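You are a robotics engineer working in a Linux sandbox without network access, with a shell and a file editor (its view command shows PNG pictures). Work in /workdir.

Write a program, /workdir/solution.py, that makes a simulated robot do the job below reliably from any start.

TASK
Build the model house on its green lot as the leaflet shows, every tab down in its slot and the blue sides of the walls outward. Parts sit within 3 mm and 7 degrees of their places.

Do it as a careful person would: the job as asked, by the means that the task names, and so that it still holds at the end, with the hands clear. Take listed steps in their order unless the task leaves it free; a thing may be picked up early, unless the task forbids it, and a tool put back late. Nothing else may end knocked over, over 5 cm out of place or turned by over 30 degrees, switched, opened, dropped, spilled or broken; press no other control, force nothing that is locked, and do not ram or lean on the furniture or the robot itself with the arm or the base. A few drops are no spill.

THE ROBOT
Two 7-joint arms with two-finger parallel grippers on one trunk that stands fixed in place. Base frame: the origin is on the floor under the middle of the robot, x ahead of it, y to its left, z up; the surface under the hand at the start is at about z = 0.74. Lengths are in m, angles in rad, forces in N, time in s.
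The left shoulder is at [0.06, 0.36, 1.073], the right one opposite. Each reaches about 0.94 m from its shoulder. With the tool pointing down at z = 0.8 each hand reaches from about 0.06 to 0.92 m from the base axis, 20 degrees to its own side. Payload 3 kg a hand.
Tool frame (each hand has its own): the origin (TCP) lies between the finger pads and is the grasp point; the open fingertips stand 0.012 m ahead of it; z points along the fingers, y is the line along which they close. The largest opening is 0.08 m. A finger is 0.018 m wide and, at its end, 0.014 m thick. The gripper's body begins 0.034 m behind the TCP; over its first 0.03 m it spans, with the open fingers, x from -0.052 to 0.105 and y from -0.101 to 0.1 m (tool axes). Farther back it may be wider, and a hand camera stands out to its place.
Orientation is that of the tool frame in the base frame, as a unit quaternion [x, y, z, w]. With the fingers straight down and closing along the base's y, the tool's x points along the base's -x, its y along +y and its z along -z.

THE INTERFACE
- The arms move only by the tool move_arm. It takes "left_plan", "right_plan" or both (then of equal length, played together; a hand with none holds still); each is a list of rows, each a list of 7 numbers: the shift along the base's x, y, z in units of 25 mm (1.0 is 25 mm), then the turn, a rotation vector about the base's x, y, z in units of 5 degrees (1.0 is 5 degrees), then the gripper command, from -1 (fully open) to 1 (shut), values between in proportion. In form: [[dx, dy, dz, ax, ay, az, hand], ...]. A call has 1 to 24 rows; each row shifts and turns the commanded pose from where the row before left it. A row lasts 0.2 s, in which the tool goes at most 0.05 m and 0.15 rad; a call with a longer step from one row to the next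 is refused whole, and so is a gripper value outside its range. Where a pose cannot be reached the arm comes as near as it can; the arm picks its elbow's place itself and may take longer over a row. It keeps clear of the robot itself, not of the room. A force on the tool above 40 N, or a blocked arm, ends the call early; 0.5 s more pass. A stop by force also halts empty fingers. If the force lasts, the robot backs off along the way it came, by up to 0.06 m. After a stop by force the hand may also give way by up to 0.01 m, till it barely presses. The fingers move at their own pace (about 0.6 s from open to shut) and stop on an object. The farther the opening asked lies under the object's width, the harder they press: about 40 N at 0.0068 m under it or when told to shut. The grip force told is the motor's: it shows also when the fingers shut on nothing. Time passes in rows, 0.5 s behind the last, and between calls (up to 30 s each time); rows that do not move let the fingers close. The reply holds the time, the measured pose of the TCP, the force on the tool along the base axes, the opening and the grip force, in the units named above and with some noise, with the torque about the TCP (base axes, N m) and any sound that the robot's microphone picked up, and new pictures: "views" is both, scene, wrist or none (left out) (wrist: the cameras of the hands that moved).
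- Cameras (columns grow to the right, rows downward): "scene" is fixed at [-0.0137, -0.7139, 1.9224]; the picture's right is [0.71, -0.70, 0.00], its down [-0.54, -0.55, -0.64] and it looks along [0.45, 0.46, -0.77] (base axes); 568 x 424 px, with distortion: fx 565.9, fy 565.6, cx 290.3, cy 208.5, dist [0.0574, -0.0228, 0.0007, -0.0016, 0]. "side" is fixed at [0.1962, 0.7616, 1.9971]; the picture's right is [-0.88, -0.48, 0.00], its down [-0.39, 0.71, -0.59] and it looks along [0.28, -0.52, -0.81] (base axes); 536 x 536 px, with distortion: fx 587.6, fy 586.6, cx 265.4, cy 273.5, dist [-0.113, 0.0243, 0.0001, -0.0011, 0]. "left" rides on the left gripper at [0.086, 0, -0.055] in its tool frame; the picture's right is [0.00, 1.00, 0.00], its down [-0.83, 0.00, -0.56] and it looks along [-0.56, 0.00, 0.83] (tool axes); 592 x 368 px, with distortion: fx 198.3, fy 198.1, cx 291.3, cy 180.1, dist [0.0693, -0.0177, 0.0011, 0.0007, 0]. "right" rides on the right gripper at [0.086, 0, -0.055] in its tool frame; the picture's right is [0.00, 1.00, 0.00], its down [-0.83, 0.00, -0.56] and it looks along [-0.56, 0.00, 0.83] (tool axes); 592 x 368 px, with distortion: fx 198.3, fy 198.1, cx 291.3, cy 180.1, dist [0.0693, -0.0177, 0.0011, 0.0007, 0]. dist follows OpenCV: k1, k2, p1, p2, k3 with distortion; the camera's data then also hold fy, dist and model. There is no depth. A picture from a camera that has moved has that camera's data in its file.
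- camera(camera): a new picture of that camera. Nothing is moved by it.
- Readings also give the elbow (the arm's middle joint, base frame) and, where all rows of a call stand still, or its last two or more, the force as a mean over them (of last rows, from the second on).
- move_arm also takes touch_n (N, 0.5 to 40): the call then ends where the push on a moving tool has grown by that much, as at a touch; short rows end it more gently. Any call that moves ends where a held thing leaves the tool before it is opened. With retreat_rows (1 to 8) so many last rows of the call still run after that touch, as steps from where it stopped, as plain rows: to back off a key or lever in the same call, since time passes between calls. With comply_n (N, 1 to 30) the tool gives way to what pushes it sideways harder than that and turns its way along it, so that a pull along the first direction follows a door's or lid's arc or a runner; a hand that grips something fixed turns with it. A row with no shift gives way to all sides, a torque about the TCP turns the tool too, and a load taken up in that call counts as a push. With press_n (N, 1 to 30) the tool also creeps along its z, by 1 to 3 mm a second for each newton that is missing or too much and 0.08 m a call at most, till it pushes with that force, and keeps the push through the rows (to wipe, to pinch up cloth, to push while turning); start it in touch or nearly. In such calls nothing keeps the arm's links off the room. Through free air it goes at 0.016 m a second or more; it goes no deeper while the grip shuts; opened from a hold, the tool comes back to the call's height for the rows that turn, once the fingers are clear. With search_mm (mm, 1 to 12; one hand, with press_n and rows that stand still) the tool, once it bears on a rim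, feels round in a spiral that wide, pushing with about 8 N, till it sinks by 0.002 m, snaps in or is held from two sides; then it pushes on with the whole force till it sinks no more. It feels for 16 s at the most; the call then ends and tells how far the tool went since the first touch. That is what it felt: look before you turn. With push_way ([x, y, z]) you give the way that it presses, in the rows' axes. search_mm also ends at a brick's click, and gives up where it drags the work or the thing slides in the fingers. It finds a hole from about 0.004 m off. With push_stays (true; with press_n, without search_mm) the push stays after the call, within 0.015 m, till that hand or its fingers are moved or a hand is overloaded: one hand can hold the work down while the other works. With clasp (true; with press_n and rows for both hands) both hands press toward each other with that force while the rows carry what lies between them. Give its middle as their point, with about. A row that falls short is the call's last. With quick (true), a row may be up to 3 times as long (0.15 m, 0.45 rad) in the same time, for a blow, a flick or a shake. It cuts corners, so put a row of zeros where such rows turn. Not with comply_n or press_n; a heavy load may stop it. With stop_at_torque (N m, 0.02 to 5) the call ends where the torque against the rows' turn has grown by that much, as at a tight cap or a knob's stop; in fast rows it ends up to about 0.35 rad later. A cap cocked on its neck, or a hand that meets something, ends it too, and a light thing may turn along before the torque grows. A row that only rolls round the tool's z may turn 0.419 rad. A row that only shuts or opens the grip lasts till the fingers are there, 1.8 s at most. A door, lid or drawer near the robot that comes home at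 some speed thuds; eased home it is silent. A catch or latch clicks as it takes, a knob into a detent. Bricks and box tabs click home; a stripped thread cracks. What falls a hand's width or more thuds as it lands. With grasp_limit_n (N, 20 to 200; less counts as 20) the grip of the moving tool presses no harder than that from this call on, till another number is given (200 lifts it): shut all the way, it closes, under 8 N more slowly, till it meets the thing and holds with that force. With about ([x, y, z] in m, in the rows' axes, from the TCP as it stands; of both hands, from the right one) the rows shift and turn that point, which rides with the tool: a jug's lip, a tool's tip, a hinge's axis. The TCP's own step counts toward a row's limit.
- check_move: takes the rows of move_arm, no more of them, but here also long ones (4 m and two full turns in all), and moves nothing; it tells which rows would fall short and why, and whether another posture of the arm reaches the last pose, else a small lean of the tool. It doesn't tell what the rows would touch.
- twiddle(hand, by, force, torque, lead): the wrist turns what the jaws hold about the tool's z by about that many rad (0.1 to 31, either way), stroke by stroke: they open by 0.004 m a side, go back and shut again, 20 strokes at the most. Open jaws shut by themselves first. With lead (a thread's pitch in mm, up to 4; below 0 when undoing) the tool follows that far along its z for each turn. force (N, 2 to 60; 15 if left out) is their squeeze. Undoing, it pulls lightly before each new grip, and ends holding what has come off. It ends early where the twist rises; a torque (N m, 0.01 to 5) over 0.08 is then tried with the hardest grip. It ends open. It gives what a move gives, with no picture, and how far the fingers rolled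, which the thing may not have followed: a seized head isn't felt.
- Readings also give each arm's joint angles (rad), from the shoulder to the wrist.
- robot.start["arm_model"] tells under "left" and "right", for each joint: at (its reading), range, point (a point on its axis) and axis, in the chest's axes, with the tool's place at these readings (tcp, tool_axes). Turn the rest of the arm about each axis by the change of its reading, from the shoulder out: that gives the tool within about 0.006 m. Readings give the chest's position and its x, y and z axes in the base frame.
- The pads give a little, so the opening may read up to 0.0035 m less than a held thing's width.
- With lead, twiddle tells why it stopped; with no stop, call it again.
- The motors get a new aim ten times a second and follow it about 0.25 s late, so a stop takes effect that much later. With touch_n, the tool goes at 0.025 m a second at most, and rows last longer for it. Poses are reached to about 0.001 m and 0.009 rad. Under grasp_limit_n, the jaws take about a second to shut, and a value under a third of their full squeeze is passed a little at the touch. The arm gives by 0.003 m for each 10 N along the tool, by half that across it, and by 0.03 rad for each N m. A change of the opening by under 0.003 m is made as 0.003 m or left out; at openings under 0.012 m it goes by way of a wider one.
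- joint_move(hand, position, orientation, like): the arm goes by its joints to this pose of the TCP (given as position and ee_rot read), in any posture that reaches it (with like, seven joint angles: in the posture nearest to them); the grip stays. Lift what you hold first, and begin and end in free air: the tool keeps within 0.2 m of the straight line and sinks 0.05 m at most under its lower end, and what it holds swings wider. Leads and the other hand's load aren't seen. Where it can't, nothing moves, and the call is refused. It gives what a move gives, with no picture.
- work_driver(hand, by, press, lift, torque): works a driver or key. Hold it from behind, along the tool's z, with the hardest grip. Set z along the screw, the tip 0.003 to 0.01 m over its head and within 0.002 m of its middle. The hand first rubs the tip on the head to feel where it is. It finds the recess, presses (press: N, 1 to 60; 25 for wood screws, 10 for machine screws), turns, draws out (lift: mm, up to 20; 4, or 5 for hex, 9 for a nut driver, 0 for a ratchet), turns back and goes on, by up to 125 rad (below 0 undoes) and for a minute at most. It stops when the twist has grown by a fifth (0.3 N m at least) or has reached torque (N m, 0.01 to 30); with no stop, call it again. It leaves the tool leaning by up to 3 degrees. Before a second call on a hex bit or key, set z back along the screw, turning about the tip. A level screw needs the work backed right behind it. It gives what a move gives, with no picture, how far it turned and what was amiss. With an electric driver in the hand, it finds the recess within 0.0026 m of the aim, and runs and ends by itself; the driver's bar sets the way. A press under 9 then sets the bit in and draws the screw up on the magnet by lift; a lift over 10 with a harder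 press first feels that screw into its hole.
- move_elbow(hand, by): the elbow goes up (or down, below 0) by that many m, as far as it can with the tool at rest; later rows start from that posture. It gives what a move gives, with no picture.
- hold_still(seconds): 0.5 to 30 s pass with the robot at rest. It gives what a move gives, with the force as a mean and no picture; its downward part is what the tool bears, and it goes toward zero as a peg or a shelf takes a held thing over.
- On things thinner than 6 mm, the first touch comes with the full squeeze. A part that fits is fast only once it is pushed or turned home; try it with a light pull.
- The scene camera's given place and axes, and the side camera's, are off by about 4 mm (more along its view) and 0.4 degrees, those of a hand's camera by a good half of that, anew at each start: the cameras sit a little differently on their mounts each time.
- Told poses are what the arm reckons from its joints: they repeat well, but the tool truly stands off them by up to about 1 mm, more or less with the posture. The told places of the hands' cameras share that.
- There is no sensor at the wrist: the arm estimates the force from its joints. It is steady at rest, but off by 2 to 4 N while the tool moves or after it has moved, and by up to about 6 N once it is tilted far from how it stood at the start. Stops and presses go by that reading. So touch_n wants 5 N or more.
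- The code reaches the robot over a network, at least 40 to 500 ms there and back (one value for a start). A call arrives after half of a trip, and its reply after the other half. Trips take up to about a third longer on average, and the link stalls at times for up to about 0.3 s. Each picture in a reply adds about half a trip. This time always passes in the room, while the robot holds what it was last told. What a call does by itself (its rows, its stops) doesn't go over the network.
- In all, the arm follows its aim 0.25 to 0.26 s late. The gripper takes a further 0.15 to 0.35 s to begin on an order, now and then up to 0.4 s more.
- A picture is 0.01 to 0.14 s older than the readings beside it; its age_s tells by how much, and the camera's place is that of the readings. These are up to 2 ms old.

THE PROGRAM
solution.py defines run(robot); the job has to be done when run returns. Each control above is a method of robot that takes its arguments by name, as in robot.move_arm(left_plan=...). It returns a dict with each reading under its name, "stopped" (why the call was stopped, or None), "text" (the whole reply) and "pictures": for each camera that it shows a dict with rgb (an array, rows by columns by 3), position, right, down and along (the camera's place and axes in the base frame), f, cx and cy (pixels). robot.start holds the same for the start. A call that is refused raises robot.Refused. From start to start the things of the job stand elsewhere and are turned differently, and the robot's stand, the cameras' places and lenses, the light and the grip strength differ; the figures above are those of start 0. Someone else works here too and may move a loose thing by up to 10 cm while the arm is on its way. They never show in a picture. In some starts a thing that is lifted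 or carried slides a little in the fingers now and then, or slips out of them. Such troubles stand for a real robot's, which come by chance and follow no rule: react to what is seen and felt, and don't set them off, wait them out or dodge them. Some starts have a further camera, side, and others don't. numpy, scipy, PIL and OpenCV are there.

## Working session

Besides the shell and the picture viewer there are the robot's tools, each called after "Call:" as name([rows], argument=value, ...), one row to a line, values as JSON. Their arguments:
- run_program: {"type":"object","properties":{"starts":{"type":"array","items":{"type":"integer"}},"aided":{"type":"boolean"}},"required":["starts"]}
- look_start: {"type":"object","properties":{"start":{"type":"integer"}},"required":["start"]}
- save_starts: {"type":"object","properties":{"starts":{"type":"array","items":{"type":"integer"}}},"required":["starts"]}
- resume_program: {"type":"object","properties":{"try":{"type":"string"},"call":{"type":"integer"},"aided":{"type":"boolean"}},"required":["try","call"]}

Start 0 reads:
t: 0.0
left_position: [0.6058, 0.3065, 0.9984]
left_ee_rot: [0.0, 1.0, 0.0, 0.0]
left_force: [0.0, 0.0, 0.0]
left_wrist_torque: [0.0, 0.0, 0.0]
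left_gripper_width: 0.0799
left_finger_force: 0.1
left_joint angles: [0.101, 0.086, -0.003, 2.161, 0.002, 0.895, 0.096]
left_elbow: [0.1688, 0.349, 1.3808]
right_position: [0.5093, -0.2522, 1.0601]
right_ee_rot: [0.0, 1.0, 0.0, 0.0]
right_force: [0.0, 0.0, 0.0]
right_wrist_torque: [0.0, 0.0, 0.0]
right_gripper_width: 0.0799
right_finger_force: 0.2
right_joint angles: [0.105, -0.244, 0.126, 2.368, 0.035, 1.016, 0.209]
right_elbow: [0.062, -0.349, 1.3988]
chest position: [-0.0001, -0.0, 1.0729]
chest axes: [[1.0, -0.0004, 0.0], [0.0004, 1.0, 0.0], [0.0, 0.0, 1.0]]
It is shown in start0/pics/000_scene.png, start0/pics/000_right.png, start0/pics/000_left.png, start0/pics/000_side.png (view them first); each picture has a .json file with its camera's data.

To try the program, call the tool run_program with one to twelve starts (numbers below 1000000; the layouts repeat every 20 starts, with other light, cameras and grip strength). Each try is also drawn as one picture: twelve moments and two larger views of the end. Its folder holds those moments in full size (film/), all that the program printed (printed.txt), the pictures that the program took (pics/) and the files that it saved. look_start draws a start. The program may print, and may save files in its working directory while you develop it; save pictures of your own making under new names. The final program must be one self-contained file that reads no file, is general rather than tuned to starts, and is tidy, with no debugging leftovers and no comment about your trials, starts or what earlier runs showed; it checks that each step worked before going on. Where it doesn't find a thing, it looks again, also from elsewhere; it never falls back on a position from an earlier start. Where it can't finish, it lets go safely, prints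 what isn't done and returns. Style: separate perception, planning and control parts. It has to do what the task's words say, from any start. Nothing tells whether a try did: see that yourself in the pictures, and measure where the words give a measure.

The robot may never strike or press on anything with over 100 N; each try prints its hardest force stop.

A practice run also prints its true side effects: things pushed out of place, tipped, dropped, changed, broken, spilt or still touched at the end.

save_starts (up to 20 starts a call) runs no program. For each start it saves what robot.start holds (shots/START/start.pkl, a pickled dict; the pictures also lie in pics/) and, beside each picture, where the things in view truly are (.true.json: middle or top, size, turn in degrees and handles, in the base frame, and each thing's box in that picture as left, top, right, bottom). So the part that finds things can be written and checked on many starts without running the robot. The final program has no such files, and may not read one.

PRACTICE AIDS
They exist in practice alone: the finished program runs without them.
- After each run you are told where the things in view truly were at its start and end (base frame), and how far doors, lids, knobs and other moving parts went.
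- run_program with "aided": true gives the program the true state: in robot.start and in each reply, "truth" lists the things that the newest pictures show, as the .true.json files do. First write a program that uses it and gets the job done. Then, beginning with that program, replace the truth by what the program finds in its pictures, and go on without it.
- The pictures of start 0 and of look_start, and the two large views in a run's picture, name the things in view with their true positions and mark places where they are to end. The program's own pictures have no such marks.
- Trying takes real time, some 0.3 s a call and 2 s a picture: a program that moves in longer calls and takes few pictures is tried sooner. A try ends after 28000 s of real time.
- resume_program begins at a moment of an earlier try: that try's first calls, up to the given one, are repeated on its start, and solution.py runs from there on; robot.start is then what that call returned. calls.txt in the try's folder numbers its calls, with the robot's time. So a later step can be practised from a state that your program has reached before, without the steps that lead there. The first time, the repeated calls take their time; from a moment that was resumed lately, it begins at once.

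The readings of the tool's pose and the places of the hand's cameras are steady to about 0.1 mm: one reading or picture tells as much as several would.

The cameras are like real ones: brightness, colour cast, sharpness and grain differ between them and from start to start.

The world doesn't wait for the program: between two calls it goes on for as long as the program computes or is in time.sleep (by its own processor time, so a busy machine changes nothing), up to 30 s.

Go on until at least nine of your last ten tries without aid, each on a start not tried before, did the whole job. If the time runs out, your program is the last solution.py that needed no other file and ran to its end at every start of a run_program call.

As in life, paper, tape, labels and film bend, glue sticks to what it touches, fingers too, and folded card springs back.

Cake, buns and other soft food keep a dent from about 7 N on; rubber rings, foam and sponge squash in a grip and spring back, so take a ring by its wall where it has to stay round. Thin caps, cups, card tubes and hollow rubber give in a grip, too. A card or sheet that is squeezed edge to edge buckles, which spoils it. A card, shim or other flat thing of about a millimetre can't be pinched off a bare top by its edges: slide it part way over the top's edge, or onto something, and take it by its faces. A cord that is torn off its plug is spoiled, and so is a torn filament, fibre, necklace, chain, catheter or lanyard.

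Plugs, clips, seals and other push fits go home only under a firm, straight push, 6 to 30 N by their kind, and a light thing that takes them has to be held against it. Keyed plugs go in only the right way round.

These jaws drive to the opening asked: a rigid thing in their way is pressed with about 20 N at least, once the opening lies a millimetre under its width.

```bash
cd /workdir; ls -laR . | head -50; nproc; free -g; python3 -c "import cv2, scipy, numpy; print(cv2.__version__, scipy.__version__, numpy.__version__)"; for f in start0/pics/*.json; do echo $f; cat $f; echo; done
```

```text
.:
total 16
drwxr-xr-x  4 agent agent 4096 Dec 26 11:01 .
drwxr-xr-x 22 root  root  4096 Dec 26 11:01 ..
drwxr-xr-x  2 agent agent 4096 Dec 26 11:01 pics
drwxr-xr-x  3 agent agent 4096 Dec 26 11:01 start0

./pics:
total 8
drwxr-xr-x 2 agent agent 4096 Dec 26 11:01 .
drwxr-xr-x 4 agent agent 4096 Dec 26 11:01 ..

./start0:
total 12
drwxr-xr-x 3 agent agent 4096 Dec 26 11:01 .
drwxr-xr-x 4 agent agent 4096 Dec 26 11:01 ..
drwxr-xr-x 2 agent agent 4096 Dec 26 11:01 pics

./start0/pics:
total 1444
drwxr-xr-x 2 agent agent   4096 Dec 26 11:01 .
drwxr-xr-x 3 agent agent   4096 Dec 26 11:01 ..
-rw-r--r-- 1 agent agent    269 Jan  1  1970 000_left.json
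-rw-r--r-- 1 agent agent 304779 Jan  1  1970 000_left.png
-rw-r--r-- 1 agent agent    272 Jan  1  1970 000_right.json
-rw-r--r-- 1 agent agent 342026 Jan  1  1970 000_right.png
-rw-r--r-- 1 agent agent    279 Jan  1  1970 000_scene.json
-rw-r--r-- 1 agent agent 343911 Jan  1  1970 000_scene.png
-rw-r--r-- 1 agent agent    277 Jan  1  1970 000_side.json
-rw-r--r-- 1 agent agent 454767 Jan  1  1970 000_side.png
2
               total        used        free      shared  buff/cache   available
Mem:               3           0           3           0           0           3
Swap:              0           0           0
4.12.0 1.16.1 2.3.5
start0/pics/000_left.json
{"position": [0.52, 0.3065, 1.0536], "right": [-0.0, 1.0, 0.0008], "down": [0.8263, -0.0004, 0.5631], "along": [0.5631, 0.0007, -0.8263], "f": 198.3, "cx": 291.3, "cy": 180.1, "fy": 198.1, "dist": [0.0693, -0.0177, 0.0011, 0.0007, 0], "model": "radial", "age_s": 0.017}
start0/pics/000_right.json
{"position": [0.424, -0.2519, 1.1143], "right": [-0.0005, 1.0, 0.0011], "down": [0.826, -0.0003, 0.5637], "along": [0.5637, 0.0012, -0.826], "f": 198.3, "cx": 291.3, "cy": 180.1, "fy": 198.1, "dist": [0.0693, -0.0177, 0.0011, 0.0007, 0], "model": "radial", "age_s": 0.021}
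start0/pics/000_scene.json
{"position": [-0.0137, -0.7139, 1.9224], "right": [0.7144, -0.6997, 0.0], "down": [-0.5382, -0.5495, -0.6391], "along": [0.4472, 0.4566, -0.7691], "f": 565.9, "cx": 290.3, "cy": 208.5, "fy": 565.6, "dist": [0.0574, -0.0228, 0.0007, -0.0016, 0], "model": "radial", "age_s": 0.048}
start0/pics/000_side.json
{"position": [0.1962, 0.7616, 1.9971], "right": [-0.8765, -0.4815, 0.0], "down": [-0.3894, 0.7089, -0.5881], "along": [0.2831, -0.5154, -0.8088], "f": 587.6, "cx": 265.4, "cy": 273.5, "fy": 586.6, "dist": [-0.113, 0.0243, 0.0001, -0.0011, 0], "model": "radial", "age_s": 0.086}
```

View /workdir/start0/pics/000_scene.png

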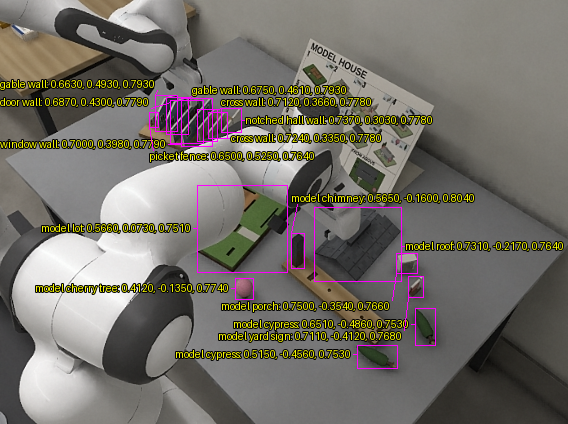

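View /workdir/start0/pics/000_right.png

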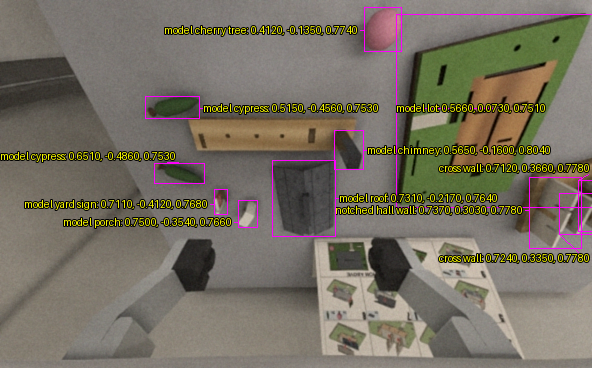

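View /workdir/start0/pics/000_left.png

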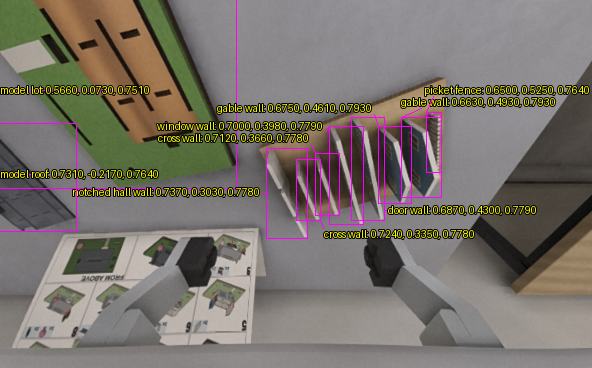

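View /workdir/start0/pics/000_side.png

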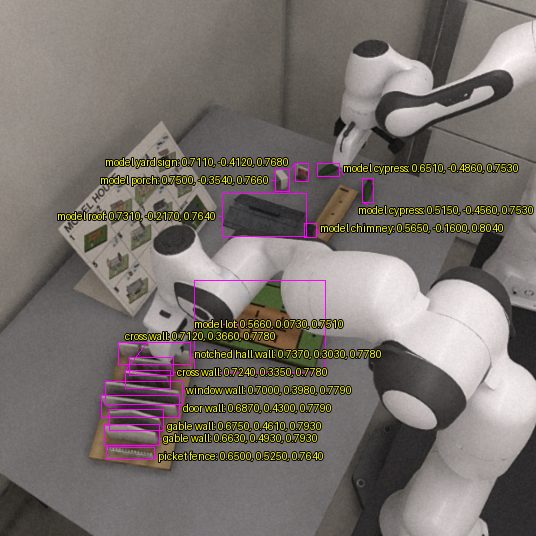

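Call:
save_starts(starts=[0,1,2,3,4,5,6,7,8,9,10,11,12,13,14,15,16,17,18,19])

```text
shots/0: start.pkl, pics/000_scene.true.json, pics/000_right.true.json, pics/000_left.true.json, pics/000_side.true.json
shots/1: start.pkl, pics/000_scene.true.json, pics/000_right.true.json, pics/000_left.true.json, pics/000_side.true.json
shots/2: start.pkl, pics/000_scene.true.json, pics/000_right.true.json, pics/000_left.true.json, pics/000_side.true.json
shots/3: start.pkl, pics/000_scene.true.json, pics/000_right.true.json, pics/000_left.true.json, pics/000_side.true.json
shots/4: start.pkl, pics/000_scene.true.json, pics/000_right.true.json, pics/000_left.true.json, pics/000_side.true.json
shots/5: start.pkl, pics/000_scene.true.json, pics/000_right.true.json, pics/000_left.true.json, pics/000_side.true.json
shots/6: start.pkl, pics/000_scene.true.json, pics/000_right.true.json, pics/000_left.true.json, pics/000_side.true.json
shots/7: start.pkl, pics/000_scene.true.json, pics/000_right.true.json, pics/000_left.true.json, pics/000_side.true.json
shots/8: start.pkl, pics/000_scene.true.json, pics/000_right.true.json, pics/000_left.true.json, pics/000_side.true.json
shots/9: start.pkl, pics/000_scene.true.json, pics/000_right.true.json, pics/000_left.true.json, pics/000_side.true.json
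shots/10: start.pkl, pics/000_scene.true.json, pics/000_right.true.json, pics/000_left.true.json, pics/000_side.true.json
shots/11: start.pkl, pics/000_scene.true.json, pics/000_right.true.json, pics/000_left.true.json, pics/000_side.true.json
shots/12: start.pkl, pics/000_scene.true.json, pics/000_right.true.json, pics/000_left.true.json, pics/000_side.true.json
shots/13: start.pkl, pics/000_scene.true.json, pics/000_right.true.json, pics/000_left.true.json, pics/000_side.true.json
shots/14: start.pkl, pics/000_scene.true.json, pics/000_right.true.json, pics/000_left.true.json, pics/000_side.true.json
shots/15: start.pkl, pics/000_scene.true.json, pics/000_right.true.json, pics/000_left.true.json, pics/000_side.true.json
shots/16: start.pkl, pics/000_scene.true.json, pics/000_right.true.json, pics/000_left.true.json, pics/000_side.true.json
shots/17: start.pkl, pics/000_scene.true.json, pics/000_right.true.json, pics/000_left.true.json, pics/000_side.true.json
shots/18: start.pkl, pics/000_scene.true.json, pics/000_right.true.json, pics/000_left.true.json, pics/000_side.true.json
shots/19: start.pkl, pics/000_scene.true.json, pics/000_right.true.json, pics/000_left.true.json, pics/000_side.true.json
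```

Call:
look_start(start=1)

```text
t: 0.0
left_position: [0.5531, 0.226, 1.0293]
left_ee_rot: [0.001, 1.0, 0.0, 0.0]
left_force: [0.0, 0.0, 0.0]
left_wrist_torque: [0.0, 0.0, 0.0]
left_gripper_width: 0.0799
left_finger_force: 0.0
left_joint angles: [0.133, -0.061, 0.131, 2.255, 0.009, 0.946, 0.257]
left_elbow: [0.12, 0.341, 1.3931]
right_position: [0.5549, -0.2796, 0.9993]
right_ee_rot: [0.001, 1.0, 0.0, 0.0]
right_force: [0.0, 0.0, 0.0]
right_wrist_torque: [0.0, 0.0, 0.0]
right_gripper_width: 0.0799
right_finger_force: 0.0
right_joint angles: [0.084, -0.047, 0.077, 2.323, 0.005, 0.866, 0.159]
right_elbow: [0.127, -0.348, 1.392]
chest position: [0.0, -0.0002, 1.073]
chest axes: [[1.0, -0.0004, 0.0], [0.0004, 1.0, 0.0], [0.0, 0.0, 1.0]]
pictures: runs/002_start1/pics/000_scene.png, runs/002_start1/pics/000_right.png, runs/002_start1/pics/000_left.png, runs/002_start1/pics/000_side.png
```

```bash
cd /workdir; ls -R shots/0; for f in shots/0/pics/*.true.json; do echo $f; cat $f; echo; done; python3 - <<'E'
import pickle
d=pickle.load(open('shots/0/start.pkl','rb'))
for k,v in d.items():
    if k=='pictures':
        for c,p in v.items(): print(c,{a:(b if a!='rgb' else b.shape) for a,b in p.items()})
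    else: print(k,':',v)
E
```

```text
shots/0:
pics
start.pkl

shots/0/pics:
000_left.json
000_left.png
000_left.true.json
000_right.json
000_right.png
000_right.true.json
000_scene.json
000_scene.png
000_scene.true.json
000_side.json
000_side.png
000_side.true.json
shots/0/pics/000_left.true.json
{"time_s": 0.0, "things": [{"name": "model lot", "centre": [0.566, 0.073, 0.751], "size": [0.304, 0.214, 0.022], "yaw": 12.0, "tilt": 0, "foot_top_z": [0.74, 0.761], "box": [-15, -9, 236, 188]}, {"name": "notched hall wall", "centre": [0.737, 0.303, 0.778], "size": [0.167, 0.006, 0.06], "yaw": 21.0, "tilt": 0, "foot_top_z": [0.748, 0.808], "box": [266, 148, 307, 238]}, {"name": "cross wall", "centre": [0.724, 0.335, 0.778], "size": [0.097, 0.006, 0.06], "yaw": 21.0, "tilt": 0, "foot_top_z": [0.748, 0.808], "box": [296, 159, 320, 220]}, {"name": "cross wall", "centre": [0.712, 0.366, 0.778], "size": [0.097, 0.006, 0.06], "yaw": 21.0, "tilt": 0, "foot_top_z": [0.748, 0.808], "box": [315, 153, 339, 215]}, {"name": "window wall", "centre": [0.7, 0.398, 0.779], "size": [0.167, 0.006, 0.063], "yaw": 21.0, "tilt": 0, "foot_top_z": [0.748, 0.811], "box": [329, 126, 363, 224]}, {"name": "door wall", "centre": [0.687, 0.43, 0.779], "size": [0.167, 0.006, 0.063], "yaw": 21.0, "tilt": 0, "foot_top_z": [0.748, 0.811], "box": [351, 117, 384, 220]}, {"name": "gable wall", "centre": [0.675, 0.461, 0.793], "size": [0.11, 0.006, 0.09], "yaw": 21.0, "tilt": 0, "foot_top_z": [0.748, 0.838], "box": [378, 126, 411, 203]}, {"name": "gable wall", "centre": [0.663, 0.493, 0.793], "size": [0.11, 0.006, 0.09], "yaw": 21.0, "tilt": 0, "foot_top_z": [0.748, 0.838], "box": [401, 117, 441, 197]}, {"name": "picket fence", "centre": [0.65, 0.525, 0.764], "size": [0.1, 0.005, 0.032], "yaw": 21.0, "tilt": 0, "foot_top_z":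 [0.748, 0.78], "box": [426, 112, 441, 172]}, {"name": "model chimney", "centre": [0.565, -0.16, 0.804], "size": [0.018, 0.024, 0.112], "yaw": -90.0, "tilt": 0, "foot_top_z": [0.748, 0.86]}, {"name": "model porch", "centre": [0.75, -0.354, 0.766], "size": [0.042, 0.022, 0.053], "yaw": 148.0, "tilt": 0, "foot_top_z": [0.74, 0.793]}, {"name": "model cypress", "centre": [0.515, -0.456, 0.753], "size": [0.026, 0.026, 0.096], "yaw": -166.0, "tilt": 90, "foot_top_z": [0.74, 0.766]}, {"name": "model cypress", "centre": [0.651, -0.486, 0.753], "size": [0.026, 0.026, 0.096], "yaw": 153.0, "tilt": 90, "foot_top_z": [0.74, 0.766]}, {"name": "model cherry tree", "centre": [0.412, -0.135, 0.774], "size": [0.042, 0.042, 0.068], "yaw": -26.0, "tilt": 0, "foot_top_z": [0.74, 0.808]}, {"name": "model yard sign", "centre": [0.711, -0.412, 0.768], "size": [0.04, 0.014, 0.056], "yaw": 180.0, "tilt": 0, "foot_top_z": [0.74, 0.796]}, {"name": "model roof", "centre": [0.731, -0.217, 0.764], "size": [0.2, 0.134, 0.049], "yaw": 6.0, "tilt": 0, "foot_top_z": [0.74, 0.789], "box": [-15, 123, 76, 231]}]}
shots/0/pics/000_right.true.json
{"time_s": 0.0, "things": [{"name": "model lot", "centre": [0.566, 0.073, 0.751], "size": [0.304, 0.214, 0.022], "yaw": 12.0, "tilt": 0, "foot_top_z": [0.74, 0.761], "box": [396, 14, 594, 207]}, {"name": "notched hall wall", "centre": [0.737, 0.303, 0.778], "size": [0.167, 0.006, 0.06], "yaw": 21.0, "tilt": 0, "foot_top_z": [0.748, 0.808], "box": [529, 177, 581, 248]}, {"name": "cross wall", "centre": [0.724, 0.335, 0.778], "size": [0.097, 0.006, 0.06], "yaw": 21.0, "tilt": 0, "foot_top_z": [0.748, 0.808], "box": [559, 193, 597, 234]}, {"name": "cross wall", "centre": [0.712, 0.366, 0.778], "size": [0.097, 0.006, 0.06], "yaw": 21.0, "tilt": 0, "foot_top_z": [0.748,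 0.808], "box": [578, 180, 599, 231]}, {"name": "window wall", "centre": [0.7, 0.398, 0.779], "size": [0.167, 0.006, 0.063], "yaw": 21.0, "tilt": 0, "foot_top_z": [0.748, 0.811]}, {"name": "door wall", "centre": [0.687, 0.43, 0.779], "size": [0.167, 0.006, 0.063], "yaw": 21.0, "tilt": 0, "foot_top_z": [0.748, 0.811]}, {"name": "gable wall", "centre": [0.675, 0.461, 0.793], "size": [0.11, 0.006, 0.09], "yaw": 21.0, "tilt": 0, "foot_top_z": [0.748, 0.838]}, {"name": "gable wall", "centre": [0.663, 0.493, 0.793], "size": [0.11, 0.006, 0.09], "yaw": 21.0, "tilt": 0, "foot_top_z": [0.748, 0.838]}, {"name": "picket fence", "centre": [0.65, 0.525, 0.764], "size": [0.1, 0.005, 0.032], "yaw": 21.0, "tilt": 0, "foot_top_z": [0.748, 0.78]}, {"name": "model chimney", "centre": [0.565, -0.16, 0.804], "size": [0.018, 0.024, 0.112], "yaw": -90.0, "tilt": 0, "foot_top_z": [0.748, 0.86], "box": [334, 130, 363, 169]}, {"name": "model porch", "centre": [0.75, -0.354, 0.766], "size": [0.042, 0.022, 0.053], "yaw": 148.0, "tilt": 0, "foot_top_z": [0.74, 0.793], "box": [238, 200, 257, 227]}, {"name": "model cypress", "centre": [0.515, -0.456, 0.753], "size": [0.026, 0.026, 0.096], "yaw": -166.0, "tilt": 90, "foot_top_z": [0.74, 0.766], "box": [145, 96, 199, 118]}, {"name": "model cypress", "centre": [0.651, -0.486, 0.753], "size": [0.026, 0.026, 0.096], "yaw": 153.0, "tilt": 90, "foot_top_z": [0.74, 0.766], "box": [154, 163, 204, 183]}, {"name": "model cherry tree", "centre": [0.412, -0.135, 0.774], "size": [0.042, 0.042, 0.068], "yaw": -26.0, "tilt": 0, "foot_top_z": [0.74, 0.808], "box": [364, 7, 401, 51]}, {"name": "model yard sign", "centre": [0.711, -0.412, 0.768], "size": [0.04, 0.014, 0.056], "yaw": 180.0, "tilt": 0, "foot_top_z": [0.74, 0.796], "box": [214, 189, 227, 214]}, {"name": "model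 roof", "centre": [0.731, -0.217, 0.764], "size": [0.2, 0.134, 0.049], "yaw": 6.0, "tilt": 0, "foot_top_z": [0.74, 0.789], "box": [272, 160, 335, 236]}]}
shots/0/pics/000_scene.true.json
{"time_s": 0.0, "things": [{"name": "model lot", "centre": [0.566, 0.073, 0.751], "size": [0.304, 0.214, 0.022], "yaw": 12.0, "tilt": 0, "foot_top_z": [0.74, 0.761], "box": [197, 185, 287, 272]}, {"name": "notched hall wall", "centre": [0.737, 0.303, 0.778], "size": [0.167, 0.006, 0.06], "yaw": 21.0, "tilt": 0, "foot_top_z": [0.748, 0.808], "box": [221, 108, 241, 132]}, {"name": "cross wall", "centre": [0.724, 0.335, 0.778], "size": [0.097, 0.006, 0.06], "yaw": 21.0, "tilt": 0, "foot_top_z": [0.748, 0.808], "box": [208, 112, 227, 138]}, {"name": "cross wall", "centre": [0.712, 0.366, 0.778], "size": [0.097, 0.006, 0.06], "yaw": 21.0, "tilt": 0, "foot_top_z": [0.748, 0.808], "box": [197, 109, 217, 141]}, {"name": "window wall", "centre": [0.7, 0.398, 0.779], "size": [0.167, 0.006, 0.063], "yaw": 21.0, "tilt": 0, "foot_top_z": [0.748, 0.811], "box": [181, 98, 212, 146]}, {"name": "door wall", "centre": [0.687, 0.43, 0.779], "size": [0.167, 0.006, 0.063], "yaw": 21.0, "tilt": 0, "foot_top_z": [0.748, 0.811], "box": [170, 100, 203, 143]}, {"name": "gable wall", "centre": [0.675, 0.461, 0.793], "size": [0.11, 0.006, 0.09], "yaw": 21.0, "tilt": 0, "foot_top_z": [0.748, 0.838], "box": [166, 97, 188, 134]}, {"name": "gable wall", "centre": [0.663, 0.493, 0.793], "size": [0.11, 0.006, 0.09], "yaw": 21.0, "tilt": 0, "foot_top_z": [0.748, 0.838], "box": [155, 95, 177, 131]}, {"name": "picket fence", "centre": [0.65, 0.525, 0.764], "size": [0.1, 0.005, 0.032], "yaw": 21.0, "tilt": 0, "foot_top_z": [0.748, 0.78], "box": [149, 112, 158, 127]}, {"name": "model chimney", "centre": [0.565, -0.16, 0.804],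 "size": [0.018, 0.024, 0.112], "yaw": -90.0, "tilt": 0, "foot_top_z": [0.748, 0.86], "box": [291, 233, 304, 268]}, {"name": "model porch", "centre": [0.75, -0.354, 0.766], "size": [0.042, 0.022, 0.053], "yaw": 148.0, "tilt": 0, "foot_top_z": [0.74, 0.793], "box": [396, 253, 417, 273]}, {"name": "model cypress", "centre": [0.515, -0.456, 0.753], "size": [0.026, 0.026, 0.096], "yaw": -166.0, "tilt": 90, "foot_top_z": [0.74, 0.766], "box": [357, 345, 397, 368]}, {"name": "model cypress", "centre": [0.651, -0.486, 0.753], "size": [0.026, 0.026, 0.096], "yaw": 153.0, "tilt": 90, "foot_top_z": [0.74, 0.766], "box": [415, 308, 435, 345]}, {"name": "model cherry tree", "centre": [0.412, -0.135, 0.774], "size": [0.042, 0.042, 0.068], "yaw": -26.0, "tilt": 0, "foot_top_z": [0.74, 0.808], "box": [235, 278, 253, 299]}, {"name": "model yard sign", "centre": [0.711, -0.412, 0.768], "size": [0.04, 0.014, 0.056], "yaw": 180.0, "tilt": 0, "foot_top_z": [0.74, 0.796], "box": [408, 276, 423, 297]}, {"name": "model roof", "centre": [0.731, -0.217, 0.764], "size": [0.2, 0.134, 0.049], "yaw": 6.0, "tilt": 0, "foot_top_z": [0.74, 0.789], "box": [314, 207, 401, 281]}]}
shots/0/pics/000_side.true.json
{"time_s": 0.0, "things": [{"name": "model lot", "centre": [0.566, 0.073, 0.751], "size": [0.304, 0.214, 0.022], "yaw": 12.0, "tilt": 0, "foot_top_z": [0.74, 0.761], "box": [194, 280, 325, 372]}, {"name": "notched hall wall", "centre": [0.737, 0.303, 0.778], "size": [0.167, 0.006, 0.06], "yaw": 21.0, "tilt": 0, "foot_top_z": [0.748, 0.808], "box": [118, 342, 190, 364]}, {"name": "cross wall", "centre": [0.724, 0.335, 0.778], "size": [0.097, 0.006, 0.06], "yaw": 21.0, "tilt": 0, "foot_top_z": [0.748, 0.808], "box": [129, 357, 173, 375]}, {"name": "cross wall", "centre": [0.712, 0.366, 0.778], "size":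 [0.097, 0.006, 0.06], "yaw": 21.0, "tilt": 0, "foot_top_z": [0.748, 0.808], "box": [125, 370, 170, 388]}, {"name": "window wall", "centre": [0.7, 0.398, 0.779], "size": [0.167, 0.006, 0.063], "yaw": 21.0, "tilt": 0, "foot_top_z": [0.748, 0.811], "box": [105, 381, 182, 404]}, {"name": "door wall", "centre": [0.687, 0.43, 0.779], "size": [0.167, 0.006, 0.063], "yaw": 21.0, "tilt": 0, "foot_top_z": [0.748, 0.811], "box": [101, 395, 179, 417]}, {"name": "gable wall", "centre": [0.675, 0.461, 0.793], "size": [0.11, 0.006, 0.09], "yaw": 21.0, "tilt": 0, "foot_top_z": [0.748, 0.838], "box": [109, 409, 163, 430]}, {"name": "gable wall", "centre": [0.663, 0.493, 0.793], "size": [0.11, 0.006, 0.09], "yaw": 21.0, "tilt": 0, "foot_top_z": [0.748, 0.838], "box": [104, 424, 159, 445]}, {"name": "picket fence", "centre": [0.65, 0.525, 0.764], "size": [0.1, 0.005, 0.032], "yaw": 21.0, "tilt": 0, "foot_top_z": [0.748, 0.78], "box": [106, 447, 154, 459]}, {"name": "model chimney", "centre": [0.565, -0.16, 0.804], "size": [0.018, 0.024, 0.112], "yaw": -90.0, "tilt": 0, "foot_top_z": [0.748, 0.86], "box": [304, 223, 316, 237]}, {"name": "model porch", "centre": [0.75, -0.354, 0.766], "size": [0.042, 0.022, 0.053], "yaw": 148.0, "tilt": 0, "foot_top_z": [0.74, 0.793], "box": [275, 169, 289, 191]}, {"name": "model cypress", "centre": [0.515, -0.456, 0.753], "size": [0.026, 0.026, 0.096], "yaw": -166.0, "tilt": 90, "foot_top_z": [0.74, 0.766], "box": [362, 178, 373, 202]}, {"name": "model cypress", "centre": [0.651, -0.486, 0.753], "size": [0.026, 0.026, 0.096], "yaw": 153.0, "tilt": 90, "foot_top_z": [0.74, 0.766], "box": [317, 163, 339, 176]}, {"name": "model cherry tree", "centre": [0.412, -0.135, 0.774], "size": [0.042, 0.042, 0.068], "yaw": -26.0, "tilt": 0, "foot_top_z": [0.74, 0.808]},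 {"name": "model yard sign", "centre": [0.711, -0.412, 0.768], "size": [0.04, 0.014, 0.056], "yaw": 180.0, "tilt": 0, "foot_top_z": [0.74, 0.796], "box": [295, 163, 308, 181]}, {"name": "model roof", "centre": [0.731, -0.217, 0.764], "size": [0.2, 0.134, 0.049], "yaw": 6.0, "tilt": 0, "foot_top_z": [0.74, 0.789], "box": [222, 193, 306, 236]}]}
stopped : None
text : t: 0.0
left_position: [0.6058, 0.3065, 0.9984]
left_ee_rot: [0.0, 1.0, 0.0, 0.0]
left_force: [0.0, 0.0, 0.0]
left_wrist_torque: [0.0, 0.0, 0.0]
left_gripper_width: 0.0799
left_finger_force: 0.1
left_joint angles: [0.101, 0.086, -0.003, 2.161, 0.002, 0.895, 0.096]
left_elbow: [0.1688, 0.349, 1.3808]
right_position: [0.5093, -0.2522, 1.0601]
right_ee_rot: [0.0, 1.0, 0.0, 0.0]
right_force: [0.0, 0.0, 0.0]
right_wrist_torque: [0.0, 0.0, 0.0]
right_gripper_width: 0.0799
right_finger_force: 0.2
right_joint angles: [0.105, -0.244, 0.126, 2.368, 0.035, 1.016, 0.209]
right_elbow: [0.062, -0.349, 1.3988]
chest position: [-0.0001, -0.0, 1.0729]
chest axes: [[1.0, -0.0004, 0.0], [0.0004, 1.0, 0.0], [0.0, 0.0, 1.0]]
t : 0.0
left_position : [0.6058, 0.3065, 0.9984]
left_ee_rot : [0.0, 1.0, 0.0, 0.0]
left_force : [0.0, 0.0, 0.0]
left_wrist_torque : [0.0, 0.0, 0.0]
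left_gripper_width : 0.0799
left_finger_force : 0.1
left_joint angles : [0.101, 0.086, -0.003, 2.161, 0.002, 0.895, 0.096]
left_elbow : [0.1688, 0.349, 1.3808]
right_position : [0.5093, -0.2522, 1.0601]
right_ee_rot : [0.0, 1.0, 0.0, 0.0]
right_force : [0.0, 0.0, 0.0]
right_wrist_torque : [0.0, 0.0, 0.0]
right_gripper_width : 0.0799
right_finger_force : 0.2
right_joint angles : [0.105, -0.244, 0.126, 2.368, 0.035, 1.016, 0.209]
right_elbow : [0.062, -0.349, 1.3988]
chest position : [-0.0001, -0.0, 1.0729]
chest axes : [[1.0, -0.0004, 0.0], [0.0004, 1.0, 0.0], [0.0, 0.0, 1.0]]
scene {'position': array([-0.0137, -0.7139,  1.9224]), 'right': array([ 0.7144, -0.6997,  0.    ]), 'down': array([-0.5382, -0.5495, -0.6391]), 'along': array([ 0.4472,  0.4566, -0.7691]), 'f': 565.9, 'cx': 290.3, 'cy': 208.5, 'fy': 565.6, 'dist': array([ 0.0574, -0.0228,  0.0007, -0.0016,  0.    ]), 'model': 'radial', 'age_s': 0.048, 'rgb': (424, 568, 3)}
right {'position': array([ 0.424 , -0.2519,  1.1143]), 'right': array([-5.0e-04,  1.0e+00,  1.1e-03]), 'down': array([ 8.260e-01, -3.000e-04,  5.637e-01]), 'along': array([ 0.5637,  0.0012, -0.826 ]), 'f': 198.3, 'cx': 291.3, 'cy': 180.1, 'fy': 198.1, 'dist': array([ 0.0693, -0.0177,  0.0011,  0.0007,  0.    ]), 'model': 'radial', 'age_s': 0.021, 'rgb': (368, 592, 3)}
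left {'position': array([0.52  , 0.3065, 1.0536]), 'right': array([-0.e+00,  1.e+00,  8.e-04]), 'down': array([ 8.263e-01, -4.000e-04,  5.631e-01]), 'along': array([ 5.631e-01,  7.000e-04, -8.263e-01]), 'f': 198.3, 'cx': 291.3, 'cy': 180.1, 'fy': 198.1, 'dist': array([ 0.0693, -0.0177,  0.0011,  0.0007,  0.    ]), 'model': 'radial', 'age_s': 0.017, 'rgb': (368, 592, 3)}
side {'position': array([0.1962, 0.7616, 1.9971]), 'right': array([-0.8765, -0.4815,  0.    ]), 'down': array([-0.3894,  0.7089, -0.5881]), 'along': array([ 0.2831, -0.5154, -0.8088]), 'f': 587.6, 'cx': 265.4, 'cy': 273.5, 'fy': 586.6, 'dist': array([-1.13e-01,  2.43e-02,  1.00e-04, -1.10e-03,  0.00e+00]), 'model': 'radial', 'age_s': 0.086, 'rgb': (536, 536, 3)}
arm_model : {'left': {'at': [0.10105, 0.08482, -0.00384, 2.16054, 0.00105, 0.89605, 0.09634], 'range': [[-2.86234, 2.86234], [-1.72788, 1.72788], [-2.86234, 2.86234], [0.10472, 3.03687], [-2.86234, 2.86234], [-0.57596, 3.12414], [-3.64774, 2.07694]], 'point': [[0.06, 0.36, 0.0], [0.06, 0.36, 0.0], [0.0867, 0.3573, 0.3149], [0.1685, 0.3493, 0.3079], [0.5182, 0.3153, 0.1324], [0.5182, 0.3153, 0.1324], [0.6058, 0.3068, 0.0254]], 'axis': [[0.0, 0.0, -1.0], [0.1008, 0.9949, 0.0], [-0.0843, 0.0085, -0.9964], [0.0969, 0.9953, 0.0003], [-0.7772, 0.0755, 0.6247], [0.0963, 0.9954, -0.0005], [0.0, 0.0005, 1.0]], 'slides': [False, False, False, False, False, False, False], 'tcp': [0.6058, 0.3068, -0.0746], 'tool_axes': [[-1.0, 0.0002, 0.0], [0.0002, 1.0, -0.0005], [0.0, -0.0005, -1.0]]}, 'right': {'at': [0.10507, -0.24365, 0.12566, 2.36806, 0.03491, 1.01526, 0.20892], 'range': [[-2.86234, 2.86234], [-1.72788, 1.72788], [-2.86234, 2.86234], [0.10472, 3.03687], [-2.86234, 2.86234], [-0.57596, 3.12414], [-3.64774, 2.07694]], 'point': [[0.06, -0.36, 0.0], [0.06,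 -0.36, 0.0], [-0.0158, -0.368, 0.3067], [0.0621, -0.3494, 0.3264], [0.4233, -0.27, 0.1941], [0.4233, -0.27, 0.1941], [0.5094, -0.2519, 0.0871]], 'axis': [[0.0, 0.0, 1.0], [-0.1049, 0.9945, 0.0], [-0.24, -0.0253, 0.9704], [-0.225, 0.9739, -0.0302], [0.8315, 0.1758, -0.527], [-0.2072, 0.9783, -0.0006], [0.0006, -0.0005, -1.0]], 'slides': [False, False, False, False, False, False, False], 'tcp': [0.5095, -0.2519, -0.0129], 'tool_axes': [[-1.0, 0.0001, -0.0006], [0.0001, 1.0, -0.0005], [0.0006, -0.0005, -1.0]]}}
```

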